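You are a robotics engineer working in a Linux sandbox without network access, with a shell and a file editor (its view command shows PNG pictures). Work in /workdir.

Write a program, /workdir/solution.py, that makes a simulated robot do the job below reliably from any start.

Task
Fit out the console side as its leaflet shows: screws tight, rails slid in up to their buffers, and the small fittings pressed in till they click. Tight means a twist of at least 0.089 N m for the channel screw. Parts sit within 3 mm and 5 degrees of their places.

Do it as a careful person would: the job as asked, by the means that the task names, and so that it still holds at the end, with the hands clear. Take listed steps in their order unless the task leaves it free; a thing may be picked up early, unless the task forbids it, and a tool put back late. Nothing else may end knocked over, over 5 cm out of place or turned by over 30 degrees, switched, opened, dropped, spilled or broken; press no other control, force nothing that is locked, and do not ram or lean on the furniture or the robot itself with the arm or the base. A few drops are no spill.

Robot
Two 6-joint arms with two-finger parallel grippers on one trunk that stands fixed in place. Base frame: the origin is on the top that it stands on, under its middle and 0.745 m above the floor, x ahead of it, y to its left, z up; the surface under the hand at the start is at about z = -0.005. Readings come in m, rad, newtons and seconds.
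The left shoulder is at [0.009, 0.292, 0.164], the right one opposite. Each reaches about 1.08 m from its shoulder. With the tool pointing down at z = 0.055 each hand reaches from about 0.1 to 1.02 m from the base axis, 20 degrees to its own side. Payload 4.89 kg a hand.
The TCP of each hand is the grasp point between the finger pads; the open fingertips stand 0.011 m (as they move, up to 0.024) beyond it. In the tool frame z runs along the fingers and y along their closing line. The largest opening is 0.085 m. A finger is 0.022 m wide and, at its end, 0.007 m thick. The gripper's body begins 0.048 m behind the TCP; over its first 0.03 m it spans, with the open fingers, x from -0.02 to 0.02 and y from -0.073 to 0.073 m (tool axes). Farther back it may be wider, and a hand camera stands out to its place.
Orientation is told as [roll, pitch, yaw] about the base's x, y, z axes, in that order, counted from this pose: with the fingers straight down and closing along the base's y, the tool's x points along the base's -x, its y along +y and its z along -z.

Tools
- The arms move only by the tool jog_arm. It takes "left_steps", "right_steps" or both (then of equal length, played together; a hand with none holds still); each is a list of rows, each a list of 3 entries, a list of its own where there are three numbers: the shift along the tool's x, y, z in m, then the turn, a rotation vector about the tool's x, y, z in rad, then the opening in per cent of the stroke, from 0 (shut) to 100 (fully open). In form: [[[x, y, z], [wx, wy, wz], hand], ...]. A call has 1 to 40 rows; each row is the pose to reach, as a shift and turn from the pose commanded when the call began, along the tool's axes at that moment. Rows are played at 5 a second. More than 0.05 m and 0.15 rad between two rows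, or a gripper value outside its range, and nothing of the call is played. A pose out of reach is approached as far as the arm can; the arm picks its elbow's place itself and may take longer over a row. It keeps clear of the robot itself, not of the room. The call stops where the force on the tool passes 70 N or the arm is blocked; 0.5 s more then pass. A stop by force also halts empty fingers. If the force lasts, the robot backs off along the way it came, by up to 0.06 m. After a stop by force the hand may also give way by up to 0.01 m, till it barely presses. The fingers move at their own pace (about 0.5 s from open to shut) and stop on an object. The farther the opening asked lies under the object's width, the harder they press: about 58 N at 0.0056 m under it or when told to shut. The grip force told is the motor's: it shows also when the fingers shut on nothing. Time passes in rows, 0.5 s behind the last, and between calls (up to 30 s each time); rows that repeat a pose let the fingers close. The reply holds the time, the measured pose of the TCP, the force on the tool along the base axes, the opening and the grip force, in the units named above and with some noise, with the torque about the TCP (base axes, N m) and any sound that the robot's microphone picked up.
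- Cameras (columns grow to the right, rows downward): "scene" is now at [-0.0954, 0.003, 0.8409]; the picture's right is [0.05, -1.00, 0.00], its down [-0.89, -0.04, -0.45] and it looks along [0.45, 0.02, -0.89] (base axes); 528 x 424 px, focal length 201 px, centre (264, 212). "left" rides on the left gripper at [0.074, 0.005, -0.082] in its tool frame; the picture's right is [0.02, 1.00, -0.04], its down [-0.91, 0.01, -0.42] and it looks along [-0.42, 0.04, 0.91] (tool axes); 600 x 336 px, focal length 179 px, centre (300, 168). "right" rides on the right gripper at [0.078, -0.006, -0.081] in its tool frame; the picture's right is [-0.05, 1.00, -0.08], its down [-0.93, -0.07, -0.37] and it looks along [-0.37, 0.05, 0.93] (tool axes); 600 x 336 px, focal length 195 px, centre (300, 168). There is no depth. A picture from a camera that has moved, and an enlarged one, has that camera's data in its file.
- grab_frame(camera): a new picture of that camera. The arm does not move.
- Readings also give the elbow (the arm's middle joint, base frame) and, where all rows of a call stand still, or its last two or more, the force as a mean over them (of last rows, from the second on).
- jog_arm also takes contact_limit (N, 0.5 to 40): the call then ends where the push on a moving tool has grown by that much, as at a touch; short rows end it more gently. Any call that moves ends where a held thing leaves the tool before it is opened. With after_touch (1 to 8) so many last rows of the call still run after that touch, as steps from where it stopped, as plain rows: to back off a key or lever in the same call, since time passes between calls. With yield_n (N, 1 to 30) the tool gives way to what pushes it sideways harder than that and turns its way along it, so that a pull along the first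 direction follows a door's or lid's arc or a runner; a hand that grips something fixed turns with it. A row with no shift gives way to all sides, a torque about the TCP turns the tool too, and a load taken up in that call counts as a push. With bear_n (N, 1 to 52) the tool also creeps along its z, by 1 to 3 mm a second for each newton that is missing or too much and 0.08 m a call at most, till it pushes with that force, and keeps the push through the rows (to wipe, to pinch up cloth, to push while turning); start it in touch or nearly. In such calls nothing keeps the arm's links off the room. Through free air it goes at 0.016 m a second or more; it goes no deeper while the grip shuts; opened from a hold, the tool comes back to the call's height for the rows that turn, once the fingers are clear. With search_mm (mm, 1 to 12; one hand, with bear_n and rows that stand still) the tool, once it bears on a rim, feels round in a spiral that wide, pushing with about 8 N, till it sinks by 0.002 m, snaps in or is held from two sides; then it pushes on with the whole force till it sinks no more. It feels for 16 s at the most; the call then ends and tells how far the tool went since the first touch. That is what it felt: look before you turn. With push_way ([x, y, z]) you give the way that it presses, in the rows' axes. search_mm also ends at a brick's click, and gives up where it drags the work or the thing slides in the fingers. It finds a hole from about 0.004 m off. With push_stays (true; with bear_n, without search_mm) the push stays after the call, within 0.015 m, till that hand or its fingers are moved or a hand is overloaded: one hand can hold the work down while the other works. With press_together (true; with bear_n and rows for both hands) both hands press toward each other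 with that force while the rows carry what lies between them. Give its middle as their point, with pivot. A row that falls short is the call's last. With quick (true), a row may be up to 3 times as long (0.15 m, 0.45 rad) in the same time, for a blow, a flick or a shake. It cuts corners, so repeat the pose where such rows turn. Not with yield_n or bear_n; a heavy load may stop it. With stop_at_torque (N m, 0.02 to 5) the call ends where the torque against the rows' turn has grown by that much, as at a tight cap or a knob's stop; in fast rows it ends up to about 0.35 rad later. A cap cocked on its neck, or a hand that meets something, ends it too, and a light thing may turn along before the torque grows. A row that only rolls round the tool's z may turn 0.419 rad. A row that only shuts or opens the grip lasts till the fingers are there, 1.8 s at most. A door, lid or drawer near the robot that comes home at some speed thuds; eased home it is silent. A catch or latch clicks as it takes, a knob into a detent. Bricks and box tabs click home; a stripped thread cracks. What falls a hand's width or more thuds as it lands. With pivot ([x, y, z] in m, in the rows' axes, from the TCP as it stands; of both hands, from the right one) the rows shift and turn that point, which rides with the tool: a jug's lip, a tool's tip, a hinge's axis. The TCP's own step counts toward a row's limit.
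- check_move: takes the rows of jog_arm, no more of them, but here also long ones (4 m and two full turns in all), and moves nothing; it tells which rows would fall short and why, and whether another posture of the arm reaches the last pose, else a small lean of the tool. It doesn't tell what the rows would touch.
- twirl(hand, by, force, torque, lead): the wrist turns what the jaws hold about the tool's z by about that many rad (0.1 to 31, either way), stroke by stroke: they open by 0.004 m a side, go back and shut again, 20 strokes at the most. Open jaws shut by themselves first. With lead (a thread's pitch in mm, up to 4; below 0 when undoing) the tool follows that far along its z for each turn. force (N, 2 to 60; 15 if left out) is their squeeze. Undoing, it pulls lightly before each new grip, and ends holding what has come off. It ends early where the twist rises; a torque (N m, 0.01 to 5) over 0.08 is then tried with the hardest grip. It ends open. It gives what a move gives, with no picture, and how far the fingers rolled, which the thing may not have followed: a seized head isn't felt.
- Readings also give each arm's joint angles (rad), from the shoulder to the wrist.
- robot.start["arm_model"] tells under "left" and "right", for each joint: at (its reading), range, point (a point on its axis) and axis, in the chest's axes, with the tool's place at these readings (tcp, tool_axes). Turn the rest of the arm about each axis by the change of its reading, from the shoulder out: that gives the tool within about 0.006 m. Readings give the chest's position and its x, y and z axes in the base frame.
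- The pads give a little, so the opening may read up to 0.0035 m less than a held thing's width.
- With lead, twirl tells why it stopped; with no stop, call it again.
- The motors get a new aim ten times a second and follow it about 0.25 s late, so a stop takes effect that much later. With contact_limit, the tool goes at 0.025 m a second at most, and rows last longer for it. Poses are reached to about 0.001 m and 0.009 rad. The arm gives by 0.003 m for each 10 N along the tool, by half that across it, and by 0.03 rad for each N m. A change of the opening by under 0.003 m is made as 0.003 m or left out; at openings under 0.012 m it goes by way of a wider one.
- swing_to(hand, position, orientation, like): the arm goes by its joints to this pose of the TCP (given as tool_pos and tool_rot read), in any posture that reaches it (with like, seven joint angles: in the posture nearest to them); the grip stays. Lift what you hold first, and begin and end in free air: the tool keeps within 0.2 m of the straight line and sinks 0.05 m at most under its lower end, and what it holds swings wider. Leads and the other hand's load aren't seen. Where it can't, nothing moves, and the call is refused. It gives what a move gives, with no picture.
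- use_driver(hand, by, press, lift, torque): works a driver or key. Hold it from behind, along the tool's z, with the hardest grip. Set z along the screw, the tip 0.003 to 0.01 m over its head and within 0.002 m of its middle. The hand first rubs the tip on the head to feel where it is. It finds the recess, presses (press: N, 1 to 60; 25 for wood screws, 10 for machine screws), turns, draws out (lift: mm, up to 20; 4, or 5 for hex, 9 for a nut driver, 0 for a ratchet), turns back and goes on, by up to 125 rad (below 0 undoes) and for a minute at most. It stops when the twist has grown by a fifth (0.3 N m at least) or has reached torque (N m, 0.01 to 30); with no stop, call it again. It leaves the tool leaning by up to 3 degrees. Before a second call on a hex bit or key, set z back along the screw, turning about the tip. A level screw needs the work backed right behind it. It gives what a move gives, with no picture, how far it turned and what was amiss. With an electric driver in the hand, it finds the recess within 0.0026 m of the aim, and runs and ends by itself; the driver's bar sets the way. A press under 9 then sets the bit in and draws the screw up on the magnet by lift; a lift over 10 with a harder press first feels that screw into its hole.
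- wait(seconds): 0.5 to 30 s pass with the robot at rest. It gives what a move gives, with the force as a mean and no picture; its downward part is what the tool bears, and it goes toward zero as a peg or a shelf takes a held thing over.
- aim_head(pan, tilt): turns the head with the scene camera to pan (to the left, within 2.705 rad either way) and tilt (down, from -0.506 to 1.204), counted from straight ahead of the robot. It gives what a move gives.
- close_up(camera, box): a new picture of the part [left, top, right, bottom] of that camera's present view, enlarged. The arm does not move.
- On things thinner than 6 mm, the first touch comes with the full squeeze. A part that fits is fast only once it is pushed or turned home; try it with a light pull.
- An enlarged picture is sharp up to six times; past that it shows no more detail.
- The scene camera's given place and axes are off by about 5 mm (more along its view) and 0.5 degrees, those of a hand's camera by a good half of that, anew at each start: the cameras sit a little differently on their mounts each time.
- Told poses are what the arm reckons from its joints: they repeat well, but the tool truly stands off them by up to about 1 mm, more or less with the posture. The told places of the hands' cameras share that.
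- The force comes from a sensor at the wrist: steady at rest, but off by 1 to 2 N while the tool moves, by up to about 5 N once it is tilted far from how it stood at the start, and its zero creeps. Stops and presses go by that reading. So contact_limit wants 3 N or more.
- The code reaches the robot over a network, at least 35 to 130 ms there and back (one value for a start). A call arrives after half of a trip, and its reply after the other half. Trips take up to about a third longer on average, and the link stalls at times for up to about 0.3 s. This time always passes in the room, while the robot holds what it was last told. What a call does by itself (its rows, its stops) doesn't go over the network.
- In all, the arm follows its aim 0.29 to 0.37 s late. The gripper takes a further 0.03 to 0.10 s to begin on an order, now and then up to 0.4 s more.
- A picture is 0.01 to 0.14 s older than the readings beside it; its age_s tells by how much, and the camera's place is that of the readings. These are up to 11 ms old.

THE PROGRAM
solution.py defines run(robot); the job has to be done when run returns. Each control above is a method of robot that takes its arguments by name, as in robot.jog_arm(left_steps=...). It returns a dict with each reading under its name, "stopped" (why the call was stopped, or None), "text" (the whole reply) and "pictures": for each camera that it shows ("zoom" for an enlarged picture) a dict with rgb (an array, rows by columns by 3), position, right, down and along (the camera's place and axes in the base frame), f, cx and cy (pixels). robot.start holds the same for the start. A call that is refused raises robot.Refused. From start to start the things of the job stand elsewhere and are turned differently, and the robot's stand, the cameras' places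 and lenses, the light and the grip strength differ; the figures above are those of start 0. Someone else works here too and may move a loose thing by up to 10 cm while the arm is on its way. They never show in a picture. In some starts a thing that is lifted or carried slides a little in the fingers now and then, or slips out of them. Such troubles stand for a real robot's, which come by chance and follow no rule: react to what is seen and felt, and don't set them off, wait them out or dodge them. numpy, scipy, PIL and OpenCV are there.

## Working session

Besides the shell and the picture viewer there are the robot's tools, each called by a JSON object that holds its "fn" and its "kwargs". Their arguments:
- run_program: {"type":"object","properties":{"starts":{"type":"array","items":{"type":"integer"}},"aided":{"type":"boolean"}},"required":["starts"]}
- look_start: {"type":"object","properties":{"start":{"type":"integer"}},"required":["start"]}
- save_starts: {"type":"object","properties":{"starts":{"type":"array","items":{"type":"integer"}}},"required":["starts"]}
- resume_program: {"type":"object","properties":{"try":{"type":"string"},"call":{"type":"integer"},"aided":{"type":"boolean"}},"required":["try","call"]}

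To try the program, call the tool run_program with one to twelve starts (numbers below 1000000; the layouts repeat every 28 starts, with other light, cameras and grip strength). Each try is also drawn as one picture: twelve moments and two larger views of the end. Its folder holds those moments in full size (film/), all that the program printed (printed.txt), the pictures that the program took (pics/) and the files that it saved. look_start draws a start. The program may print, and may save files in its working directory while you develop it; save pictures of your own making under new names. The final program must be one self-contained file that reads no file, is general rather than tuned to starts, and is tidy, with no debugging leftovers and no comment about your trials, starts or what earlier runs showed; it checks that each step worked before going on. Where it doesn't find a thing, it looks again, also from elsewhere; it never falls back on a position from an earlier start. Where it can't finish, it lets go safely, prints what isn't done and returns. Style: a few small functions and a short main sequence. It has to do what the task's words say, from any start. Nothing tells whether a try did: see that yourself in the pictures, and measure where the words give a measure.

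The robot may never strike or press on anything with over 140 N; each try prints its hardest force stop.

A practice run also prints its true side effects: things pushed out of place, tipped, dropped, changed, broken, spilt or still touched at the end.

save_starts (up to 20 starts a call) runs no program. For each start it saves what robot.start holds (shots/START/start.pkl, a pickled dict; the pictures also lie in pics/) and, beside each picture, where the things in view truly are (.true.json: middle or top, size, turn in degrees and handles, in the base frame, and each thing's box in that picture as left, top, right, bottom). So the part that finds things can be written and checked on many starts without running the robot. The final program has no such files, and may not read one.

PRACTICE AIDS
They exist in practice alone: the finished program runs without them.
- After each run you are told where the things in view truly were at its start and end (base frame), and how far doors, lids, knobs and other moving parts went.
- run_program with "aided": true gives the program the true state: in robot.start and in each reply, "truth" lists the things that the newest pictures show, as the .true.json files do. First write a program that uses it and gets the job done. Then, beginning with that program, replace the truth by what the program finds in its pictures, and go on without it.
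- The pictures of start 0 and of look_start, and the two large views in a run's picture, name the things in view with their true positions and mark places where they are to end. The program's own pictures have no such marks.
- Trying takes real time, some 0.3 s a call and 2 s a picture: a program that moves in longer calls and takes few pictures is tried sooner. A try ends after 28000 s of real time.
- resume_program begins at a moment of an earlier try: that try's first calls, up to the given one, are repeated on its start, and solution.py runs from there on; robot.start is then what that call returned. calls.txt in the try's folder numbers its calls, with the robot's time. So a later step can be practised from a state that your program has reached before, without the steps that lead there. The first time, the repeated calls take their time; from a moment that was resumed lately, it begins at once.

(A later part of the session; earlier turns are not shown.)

View /tmp/end077b.png

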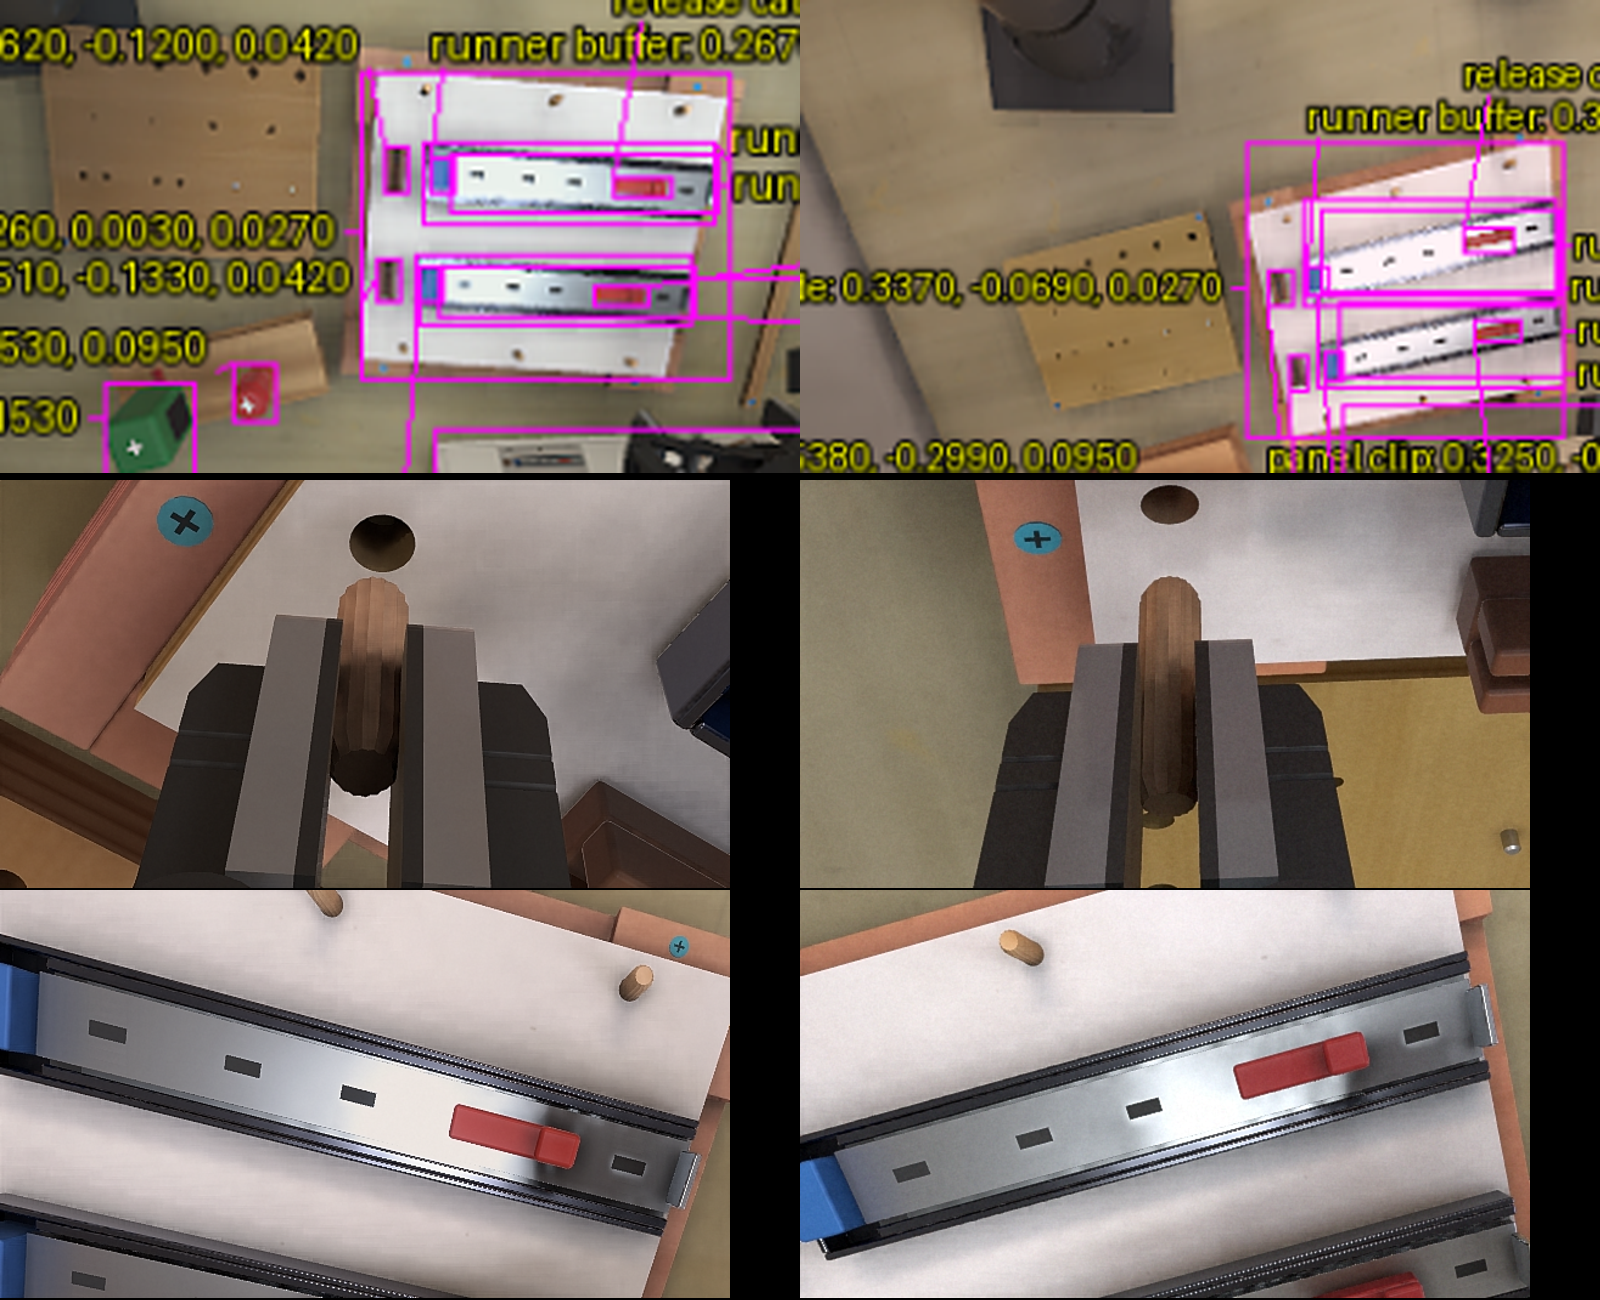

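```bash
cd /workdir && cat src/a_base.py src/b_panel.py src/c_parts.py
```

```text
"""Fits out the console side: channels, screws, buffers, rails, catches, clips, dowels.

Poses are 4 x 4 matrices in the base frame. Lengths are in millimetres, save at the robot's interface.
"""
import contextlib
import dataclasses
import functools
import itertools

import cv2
import numpy as np
from scipy.optimize import least_squares
from scipy.spatial import ConvexHull
from scipy.spatial.transform import Rotation


class Trouble(Exception):
    """A step did not work out."""


# ---------------------------------------------------------------- geometry

def shift(x=0.0, y=0.0, z=0.0):
    pose = np.eye(4)
    pose[:3, 3] = x, y, z
    return pose


def turn(x=0.0, y=0.0, z=0.0):
    """A turn by a rotation vector in degrees."""
    pose = np.eye(4)
    pose[:3, :3] = cv2.Rodrigues(np.radians([x, y, z]))[0]
    return pose


def from_six(six):
    return shift(*six[:3]) @ turn(*six[3:])


def to_six(pose):
    return np.r_[pose[:3, 3], Rotation.from_matrix(pose[:3, :3]).as_rotvec(degrees=True)]


def apply(pose, points):
    return np.asarray(points, float) @ pose[:3, :3].T + pose[:3, 3]


def gap(a, b):
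    """Distance and angle between two poses."""
    six = to_six(inv(a) @ b)
    return norm(six[:3]), norm(six[3:])


def heading(pose):
    return np.degrees(np.arctan2(pose[1, 0], pose[0, 0]))


def at_height(pose, z):
    return shift(z=z - pose[2, 3]) @ pose


def blend(a, b, share):
    return a @ from_six(share * to_six(inv(a) @ b))


def in_steps(poses, step):
    """The way from the first pose through the others, in steps of at most that length and 8 degrees."""
    path = []
    for start, end in zip(poses, poses[1:]):
        count = int(max(np.divide(gap(start, end), (step, 8))) + 0.99)
        path += [blend(start, end, (k + 1) / count) for k in range(count)]
    return path


inv, norm = np.linalg.inv, np.linalg.norm
DOWN = np.diag([-1.0, 1.0, -1.0, 1.0])  # the tool pointing down, its camera on the -x side


# ---------------------------------------------------------------- pictures

class View:
    """A picture with the pose of its camera."""

    def __init__(self, picture, correction=np.eye(4), white=1.0, screens=()):
        self.rgb = (np.asarray(picture["rgb"]) / white).astype(np.float32)
        self.screens = list(screens)  # solids that may hide a part of a thing
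        self.f = picture["f"]
        self.centre = np.array([picture["cx"], picture["cy"]]) - 0.5
        self.size = np.array(self.rgb.shape[1::-1])
        axes = np.column_stack([picture[k] for k in ("right", "down", "along")])
        self.told = shift(*1000 * np.asarray(picture["position"]))
        self.told[:3, :3] = Rotation.from_matrix(axes).as_matrix()
        self.pose = self.told @ correction

    def project(self, points):
        local = apply(inv(self.pose), points)
        return self.centre + self.f * local[..., :2] / np.maximum(local[..., 2:], 1.0)

    def on_level(self, pixels, z):
        """Where the rays through the pixels meet the level z."""
        flat = (np.asarray(pixels) - self.centre) / self.f
        rays = flat @ self.pose[:3, :2].T + self.pose[:3, 2]
        return self.pose[:3, 3] + rays * (z - self.pose[2, 3]) / np.minimum(rays[..., 2:], -1e-3)

    def sample(self, image, pixels):
        """The values at the pixels of an image that has the picture's size."""
        rows = np.float32(pixels).reshape(-1, pixels.shape[-2], 2)
        values = cv2.remap(image, rows, None, cv2.INTER_LINEAR, borderMode=cv2.BORDER_REPLICATE)
        return values.reshape(pixels.shape[:-1] + image.shape[2:])

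    def shows(self, pixels, margin=2):
        return np.all((pixels >= margin) & (pixels <= self.size - 1 - margin), axis=-1)

    def box_round(self, points, margin):
        """The box to enlarge so that it shows the points, six times at the most."""
        pixels = np.clip(self.project(points).reshape(-1, 2), 0, self.size)
        low, high = pixels.min(0) - margin, pixels.max(0) + margin
        half = self.size * np.clip(((high - low) / self.size).max(), 1 / 6, 0.98) / 2
        middle = np.clip((low + high) / 2, half, self.size - half)
        return [int(round(v)) for v in (*(middle - half), *(middle + half))]


# ---------------------------------------------------------------- hands

STROKE = 85.0
SHOULDER = np.array([60.0, 420.0, 164.0])  # on the left arm's first axis


def tip_reach(width):
    """How far the fingertips stand beyond the TCP at this opening."""
    return np.sqrt(57.15 ** 2 - (width / 2 - 5.5) ** 2) - 33.15


@dataclasses.dataclass
class Load:
    kind: object
    pose: np.ndarray  # in the tool's frame
    width: float
    home: np.ndarray  # the pose that it was taken from


class Hand:
    """One arm with its gripper and its camera."""

    def __init__(self, robot, name):
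        self.robot, self.name, self.side = robot, name, 1 if name == "left" else -1
        self.reply = robot.start
        self.aim = self.pose
        self.neutral = turn(z=-45 * self.side) @ DOWN  # from here the wrist can roll either way
        self.opening = STROKE
        self.wide = View(robot.start["pictures"][name])
        self.mount = inv(self.pose) @ self.wide.told
        self.correction, self.white = np.eye(4), 1.0
        self.panel = None  # as this arm reckons it
        self.load = None
        self.clicked = False

    def read(self, what):
        return np.asarray(self.reply[f"{self.name}_{what}"], float)

    @property
    def pose(self):
        pose = shift(*1000 * self.read("tool_pos"))
        pose[:3, :3] = Rotation.from_euler("xyz", self.read("tool_rot")).as_matrix()
        return pose @ DOWN

    @property
    def width(self):
        return 1000 * float(self.read("gripper_width"))

    @property
    def load_pose(self):
        return self.pose @ self.load.pose

    def with_load_at(self, pose):
        return pose @ inv(self.load.pose)

    def steps(self, poses):
        """The poses as rows for this arm, with turns that run on past half a circle."""
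        rows, way = [], np.zeros(3)
        for six in (to_six(inv(self.aim) @ pose) for pose in poses):
            other_way = six[3:] * (1 - 360 / max(norm(six[3:]), 1e-9))
            way = other_way if norm(other_way - way) < norm(six[3:] - way) else six[3:]
            rows.append([(six[:3] / 1000).tolist(), np.radians(way).tolist(), 100 * self.opening / STROKE])
        return {f"{self.name}_steps": rows}

    def reaches(self, *poses):
        """Whether the arm can go through the poses without meeting the robot itself or a joint's end."""
        try:
            text = self.robot.check_move(**self.steps(poses))["text"]
        except self.robot.Refused:
            return False
        return "every row is in reach" in text

    def jog(self, *poses, step=35.0, rows=0, **options):
        """Goes through the poses and stays for some rows. Tells why it stopped early, if it did."""
        path = in_steps((self.aim,) + poses, step)
        path += [poses[-1]] * max(rows, 1 - len(path))
        for k in range(0, len(path), 40):
            part = path[k:k + 40]
            self.reply = self.robot.jog_arm(**self.steps(part), **options)
            self.aim = self.pose if self.reply["stopped"] or "bear_n" in options else part[-1]
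            self.clicked |= "snap" in self.reply["text"]
            if self.reply["stopped"]:
                break
        return self.reply["stopped"]

    def move(self, *poses, step=35.0, rows=0):
        """Goes through the poses in free air."""
        for _ in range(3):
            if self.jog(*poses, step=step, rows=rows):
                raise Trouble(f"the {self.name} arm was {self.reply['stopped']}")
            distance, angle = gap(poses[-1], self.pose)
            if distance < 2 and angle < 1:
                return
            self.aim, poses = self.pose, poses[-1:]
            if norm(self.read("contact_force")) > 14:
                break
        raise Trouble(f"the {self.name} arm does not get to its aim")

    def lift(self, height, step=35.0):
        self.move(shift(z=height) @ self.aim, step=step)

    def back_off(self):
        """Draws the fingers back and up, as far as the arm can."""
        back = self.aim @ shift(z=-15)
        self.jog(back, shift(z=25) @ back, rows=2)
        if gap(self.aim, self.pose)[0] > 2:
            self.aim = self.pose

    def bear(self, force, *poses, **options):
        """Bears down with a force in newtons, aiming a little inward since the arm gives outward under it."""
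        out = complex(*self.pose[:2, 3] - SHOULDER[:2] * (1, self.side))
        inward = -0.18 * np.exp(1j * (np.angle(out) + self.side * np.arcsin(134 / abs(out))))
        way = np.array([inward.real, inward.imag, -1]) @ self.aim[:3, :3]
        return self.jog(*poses, bear_n=force, push_way=(way / norm(way)).tolist(), **options)

    def feel_for_hole(self, reach):
        """Rubs the load round on what it touches. Tells whether it is in a hole then."""
        return "sank" in str(self.bear(10, self.aim, rows=2, search_mm=reach))

    def rub(self, force, radius, about):
        """Bears down while going twice round a small circle about a pose."""
        middle = shift(*(about - self.aim)[:2, 3]) @ self.aim
        self.bear(force, *(shift(radius * np.cos(a), radius * np.sin(a)) @ middle for a in range(13)), middle, rows=3)

    def press(self, *forces):
        """Presses straight down with one force after the other, till something clicks."""
        spot = self.pose[:2, 3]
        for force in forces:
            if not self.clicked:
                astray = self.pose[:2, 3] - spot - 0.15 * self.read("contact_force")[:2]
                self.bear(force, shift(*-astray * (norm(astray) > 0.5)) @ self.aim, rows=6)

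    def settle(self):
        self.reply = self.robot.wait(seconds=0.5)

    def grip(self, opening):
        self.opening = float(np.clip(opening, 0, STROKE))
        self.jog(self.aim, rows=2)

    def check_grip(self):
        if abs(self.width - self.load.width) > 2:
            raise Trouble(f"the {self.load.kind.name} has slipped")

    def view_from(self, tool):
        """The camera's field of view with the tool at this pose."""
        self.wide.pose, self.wide.screens = tool @ self.mount @ self.correction, finger_solids(tool, self.opening)
        return self.wide

    def glance(self):
        return self.look(self.pose[:3, 3], self.wide.size[0])

    def look(self, points, margin):
        """A picture from the hand's camera, enlarged round the points."""
        area = self.view_from(self.pose).box_round(points, margin)
        picture = self.robot.close_up(camera=self.name, box=area)["pictures"]["zoom"]
        return View(picture, self.correction, self.white, finger_solids(self.pose, self.width))


# ---------------------------------------------------------------- the panel
# Its frame lies in the middle of its top face, with x toward the edge that takes the clips.

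LANES = (-45.0, 45.0)
DOWEL_HOLES = [(x, y) for y in (107.0, -107.0) for x in (-110.0, 0.0, 110.0)]
PEG_X, SCREW_X, CLIP_X = (-131.0, 64.0), (-91.0, 24.0), 131.0
HOLES = np.array([(x, y, 0.0) for x, y in DOWEL_HOLES]
                 + [(x, y, 0.0) for y in LANES for x in PEG_X + SCREW_X]
                 + [(CLIP_X, y + side, 0.0) for y in LANES for side in (-10, 10)])
PANEL_TOP = 42.0  # over the bench


def dark_spots(view):
    """The middles of the dark spots that have bright ground all round them."""
    grey = view.rgb.mean(2)
    ground = cv2.morphologyEx(cv2.GaussianBlur(grey, (0, 0), 1.0), cv2.MORPH_CLOSE, np.ones((31, 31)))
    dark = (grey < 0.75 * ground) & (ground > 0.7 * np.percentile(grey, 98))
    _, labels, boxes, _ = cv2.connectedComponentsWithStats(dark.astype(np.uint8))
    spots = []
    for label, (x, y, w, h, area) in enumerate(boxes):
        if area < max(3, 0.4 * w * h) or not view.shows(np.array([[x, y], [x + w, y + h]]), 6).all():
            continue
        window = np.s_[y - 6:y + h + 6, x - 6:x + w + 6]
        away = cv2.distanceTransform((labels[window] != label).astype(np.uint8), cv2.DIST_L2, 3)
        ring = grey[window][(away > 2.5) & (away < 5)]
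        weight = np.clip(1.86 - 2 * grey[window] / np.median(ring), 0, 1) * (away < 2.5)
        if np.percentile(ring, 2) > 0.8 * np.median(ring) and weight.sum() > 1:
            rows, columns = np.mgrid[window]
            spots.append([np.average(columns, weights=weight), np.average(rows, weights=weight)])
    return np.reshape(spots, (-1, 2))


def match_pattern(pattern, points, tolerance, stretch):
    """Lays a flat pattern over the points. Gives the indices of the pairs that meet, in both."""
    model, seen = pattern[:, 0] + 1j * pattern[:, 1], points[:, 0] + 1j * points[:, 1]
    first, second = np.nonzero(~np.eye(len(seen), dtype=bool))
    best, pairs = 0.0, (np.zeros(0, int), np.zeros(0, int))
    for a, b in itertools.combinations(model, 2):
        factor = (seen[second] - seen[first]) / (b - a)
        fits = abs(abs(factor) - 1) < stretch
        if abs(b - a) < 60 or not fits.any():
            continue
        laid = seen[first[fits], None] + factor[fits, None] * (model - a)
        misses = abs(laid[:, :, None] - seen)
        scores = np.clip(1 - (misses.min(2) / tolerance) ** 2, 0, 1).sum(1)
        if scores.max() > best:
            best, miss = scores.max(), misses[scores.argmax()]
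            met = np.flatnonzero(miss.min(1) < tolerance)
            pairs = met, miss.argmin(1)[met]
    return pairs


def lay_flat(pattern, points):
    """The level pose that brings the pattern's points nearest to the given ones."""
    a, b = (pattern - pattern.mean(0)) @ [1, 1j, 0], (points - points.mean(0)) @ [1, 1j, 0]
    return shift(*points.mean(0)) @ turn(z=np.angle(np.vdot(a, b), deg=True)) @ shift(*-pattern.mean(0))


def panel_holes(view, z):
    """The panel's holes that the view shows, in the panel's frame, and their pixels."""
    spots = dark_spots(view)[:80]
    holes, seen = match_pattern(HOLES, view.on_level(spots, z), 3.0, 0.22)
    return HOLES[holes], spots[seen]


def white_of(view, panel):
    white = np.median(view.sample(view.rgb, view.project(apply(panel, 0.5 * HOLES))), axis=0)
    return white / white.mean()


def find_panel(robot):
    """The panel's rough pose and its white in enlarged pictures, from the head camera."""
    z = PANEL_TOP - 5
    for pan in (None, 0.0, 0.5, -0.5):
        if pan is not None:
            robot.aim_head(pan=pan, tilt=1.1)
        wide = View(robot.grab_frame(camera="scene")["pictures"]["scene"])
        places = np.array([(x, y, z) for x in range(200, 520, 20) for y in range(-300, 320, 20)], float)
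        square = np.array([(x, y, 0) for x in range(-100, 101, 25) for y in range(-125, 126, 25)])
        pixels = wide.project(places[:, None] + square).astype(np.float32)
        whiteness = cv2.remap(wide.rgb.min(2), pixels, None, cv2.INTER_LINEAR).mean(1)
        box = wide.box_round(places[whiteness.argmax()] + 1.4 * square, 2)
        view = View(robot.close_up(camera="scene", box=box)["pictures"]["zoom"])
        holes, pixels = panel_holes(view, z)
        if len(holes) >= 11:
            stretch = np.sqrt(view.on_level(pixels, z).var(0).sum() / holes.var(0).sum())
            panel = lay_flat(holes, view.on_level(pixels, view.pose[2, 3] + (z - view.pose[2, 3]) / stretch))
            return panel, white_of(view, panel)
    raise Trouble("the console side is not to be seen")


def calibrate(hand, panel):
    """Views the panel's holes from several sides, to correct the hand's camera and the panel's pose."""
    sightings, mounts = [], []
    for x, y, z, roll, pitch, yaw in ((60, 0, 150, 0, 0, 0), (0, -30, 90, 0, 0, 80), (10, 0, 85, 22, 0, 30),
                                      (0, 0, 85, 0, -20, 0), (30, 0, 90, 0, 20, 0), (10, 0, 85, -22, 0, -30),
                                      (0, 30, 90, 0, 0, -80), (20, 0, 60, 0, 0, 0)):
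        hand.move(shift(*panel[:3, 3] + (x, y, z)) @ turn(roll, pitch) @ turn(z=yaw) @ DOWN)
        hand.settle()
        view = View(hand.robot.grab_frame(camera=hand.name)["pictures"][hand.name])
        holes, pixels = panel_holes(view, panel[2, 3])
        mounts.append(to_six(inv(hand.mount) @ inv(hand.pose) @ view.told))
        if len(holes) >= 6 and gap(lay_flat(holes, view.on_level(pixels, panel[2, 3])), panel)[1] < 5:
            sightings.append((view, holes, pixels))
    if len(sightings) < 5:
        raise Trouble(f"the {hand.name} camera does not make out the panel's holes")

    def misses(x):
        errors = [x[:3] / 30, x[3:6] / 3]
        for view, holes, pixels in sightings:
            view.pose = view.told @ from_six(x[:6])
            errors.append((view.project(apply(panel @ shift(*x[6:9]) @ turn(z=x[9]), holes)) - pixels).ravel())
        return np.concatenate(errors)

    x = least_squares(misses, least_squares(misses, np.zeros(10), loss="soft_l1").x, loss="cauchy", f_scale=0.4).x
    hand.correction = from_six(x[:6])
    hand.mount = hand.mount @ from_six(np.mean(mounts, axis=0))
    hand.panel = panel @ shift(*x[6:9]) @ turn(z=x[9])


# ---------------------------------------------------------------- the things and their places

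def box(x, y, z):
    """The corners of a box. Each side is a span, or a length centred on zero."""
    return np.array(list(itertools.product(*(s if np.ndim(s) else (-s / 2, s / 2) for s in (x, y, z)))), float)


def rod(diameter, z, x=0.0):
    rim = diameter / 2 * np.exp(2j * np.pi * np.arange(16) / 16)
    return np.array([(x + p.real, p.imag, level) for p in rim for level in z])


def planes_of(solid):
    return np.unique(ConvexHull(solid).equations.round(6), axis=0)


def edge_points(solid):
    """Points along the edges of a convex solid, each with the direction of its edge."""
    planes = planes_of(solid)
    on_plane = abs(solid @ planes[:, :3].T + planes[:, 3]) < 1e-3
    points = []
    for a, b in itertools.combinations(range(len(solid)), 2):
        if (on_plane[a] & on_plane[b]).sum() >= 2:
            edge = solid[b] - solid[a]
            count = max(1, round(min(norm(edge) / 1.2, 2 * np.sqrt(norm(edge)))))
            points += [(solid[a] + edge * (k + 0.5) / count, edge / norm(edge)) for k in range(count)]
    return points


@dataclasses.dataclass(eq=False)
class Kind:
    """A kind of thing, made of convex solids. Its frame has z up and x along it; the fingers close along y."""
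    name: str
    solids: list
    tint: tuple  # its shares of red, green and blue under white light, in per cent; None where it mirrors
    plain: float  # the clearness of its edges in plain view
    turns: tuple = (0,)  # the turns about z that leave it as it is
    width: float = 0.0  # between the fingers
    tips: float = 0.0  # the level of the fingertips
    spots: tuple = (0,)  # where along x it may be held, the best first
    entry: float = 0.0  # how far it goes into its seat
    sunk: float = 0.0  # how far its origin lies under the top of the tray
    slack: float = 6.0  # how far its tint may be off, at the least
    shade: float = 999.0  # the brightness that it stays under
    leans: tuple = (0, 10, -10, 20, -20, 30, -30, 38, -38, 45, -45)  # of the tool that holds it

    def __post_init__(self):
        corners = np.vstack(self.solids)
        self.bounds = corners.min(0), corners.max(0)
        self.corners = corners[ConvexHull(corners).vertices]
        self.middle = np.mean(self.bounds, axis=0)
        self.size = norm(np.ptp(corners, axis=0))
        self.end_for_end = shift(*self.middle) @ turn(y=180) @ shift(*-self.middle)
        self.long = np.ptp(corners[:, 0]) > 100
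        self.boxes = [(solid.min(0), solid.max(0)) for solid in self.solids if np.ptp(solid[:, 2]) > 0.3]
        self.planes = [planes_of(solid) for solid in self.solids]
        self.marks = [k for k, solid in enumerate(self.solids) if np.ptp(solid[:, 2]) < 0.3]
        edges = np.array([point for solid in self.solids for point in edge_points(solid)])
        self.outline = np.vstack([edges[::6, 0], np.linspace(0, self.middle, 10)])  # to keep clear when carried
        crosswise = abs(edges[:, 1, np.ptp(corners, axis=0).argmax()]) < 0.9
        self.edges = np.repeat(edges, 1 + 2 * crosswise * (np.ptp(corners, axis=0).max() > 100), axis=0)


def both_sides(*solids):
    return [solid * (1, side, 1) for solid in solids for side in (1, -1)]


ROUND = tuple(range(0, 360, 15))
CHANNEL = Kind("channel", [box(250, 45, (0, 2.5)), box((122.5, 125), 45, (0, 13.5)), rod(4.6, (2.5, 10), 113),
                           rod(5, (2.4, 2.6), -70), rod(5, (2.4, 2.6), 45),
                           *both_sides(box(250, (20, 22.5), (0, 13.5)), box((-125, 103), (16, 22.5), (11, 13.5)),
                                       box((-110, -9), (10.5, 13), (2.4, 2.6)), box((0, 101), (10.5, 13), (2.4, 2.6)))],
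               (30, 32, 38), 0.3, width=45, tips=3, spots=(10, 30, 50, 70, 85, 100, -20), entry=6)
RAIL = Kind("rail", [box(228, 27, (7.5, 12.3)), box((-114, -111.5), 20, (12.3, 26)), box((-65, -35), 7.5, (12.2, 12.4)),
                     *(box((x - 5.5, x + 5.5), 4.2, (12.2, 12.4)) for x in (-94, 6, 46, 91)),
                     np.vstack([box((-114, 102), 38, (0, 7.5)), box((113, 114), 30, (2, 5.5))[4:]])],
            (32, 33, 35), 0.45, width=38, tips=1, spots=(-15, -35, -55, 5))
SCREW = Kind("screw", [rod(8.8, (12.2, 15.7)), rod(4.6, (0.3, 6)), rod(4.6, (6, 12.2)), rod(5.6, (15.6, 15.8))],
             (20, 33, 47), 0.33, ROUND, width=9, tips=10, entry=2.5, sunk=6)
BUFFER = Kind("buffer", [box(15.3, 25.7, (0.4, 20.6))], (17, 30, 53), 0.9, (0, 180), width=26, tips=12.5, entry=8)
CATCH = Kind("catch", [box(42.8, 11.7, (0.6, 8.6)), box((-21.4, -9.4), 11.7, (8.6, 13.2)), box(29, 6.8, (-3.8, 0.6))],
             (63, 21, 16), 0.9, width=12, tips=2, spots=(0, -6, 6), entry=4)
CLIP = Kind("clip", [box(33.6, 15.8, (0.2, 8.5)), *both_sides(box(33.6, (2.1, 7.9), (8.5, 17.8))),
                     rod(4.6, (-7.5, 0.2), -10), rod(4.6, (-7.5, 0.2), 10)],
            (47, 31, 22), 0.45, (0, 180), width=16, tips=6, entry=8, slack=7.5, shade=95)
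DOWEL = Kind("dowel", [np.vstack([rod(7.9, (12, z)), rod(6.2, (end,))]) for z, end in ((1, 0), (29, 30))],
             (43, 34, 23), 0.38, ROUND, width=8, tips=18, entry=12, sunk=12, slack=8.5)
DRIVER = Kind("driver", [np.vstack([box(x, y, (112, 219.5)) for x, y in ((40.4, 22), (38, 31), (31, 38), (22, 40.4))]),
                         box(11, 2.6, (221.4, 221.6)), box(2.6, 11, (221.4, 221.6))],
              (23, 49, 28), 0.5, (0, 90, 180, 270), width=42, tips=173, entry=64, leans=(0,))
BIT = Kind("bit", [rod(6.3, (22, 70)), rod(5.6, (7, 22)), np.vstack([rod(5.6, (7,)), rod(2, (0,))])], None, 0.17, ROUND)
STAND = Kind("tool stand", [box((-137.5, 52.5), 70, (-6, 64)), rod(28, (80, 190), -85), rod(11, (63.9, 64.1))], (45, 34, 21), 0.3)
LEAFLET = Kind("leaflet", [box(420, (0, 2), (0, 297))], (36, 34, 30), 0.4)

TRAY_TOP, RACK_TOP = 16 - PANEL_TOP, 9 - PANEL_TOP
CHANNEL_FLOOR = 2.5
SEATS = {
    CHANNEL: [shift(-21, y) for y in LANES],
    SCREW: [shift(x, y) for y in LANES for x in SCREW_X],
    BUFFER: [shift(92, y, CHANNEL_FLOOR) for y in LANES],
    RAIL: [shift(-30, y, CHANNEL_FLOOR) for y in LANES],
    CATCH: [shift(-80, y, CHANNEL_FLOOR + 12) for y in LANES],
    CLIP: [shift(CLIP_X, y) @ turn(z=90) for y in LANES],
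    DOWEL: [shift(x, y, -DOWEL.entry) for x, y in DOWEL_HOLES],
}
```

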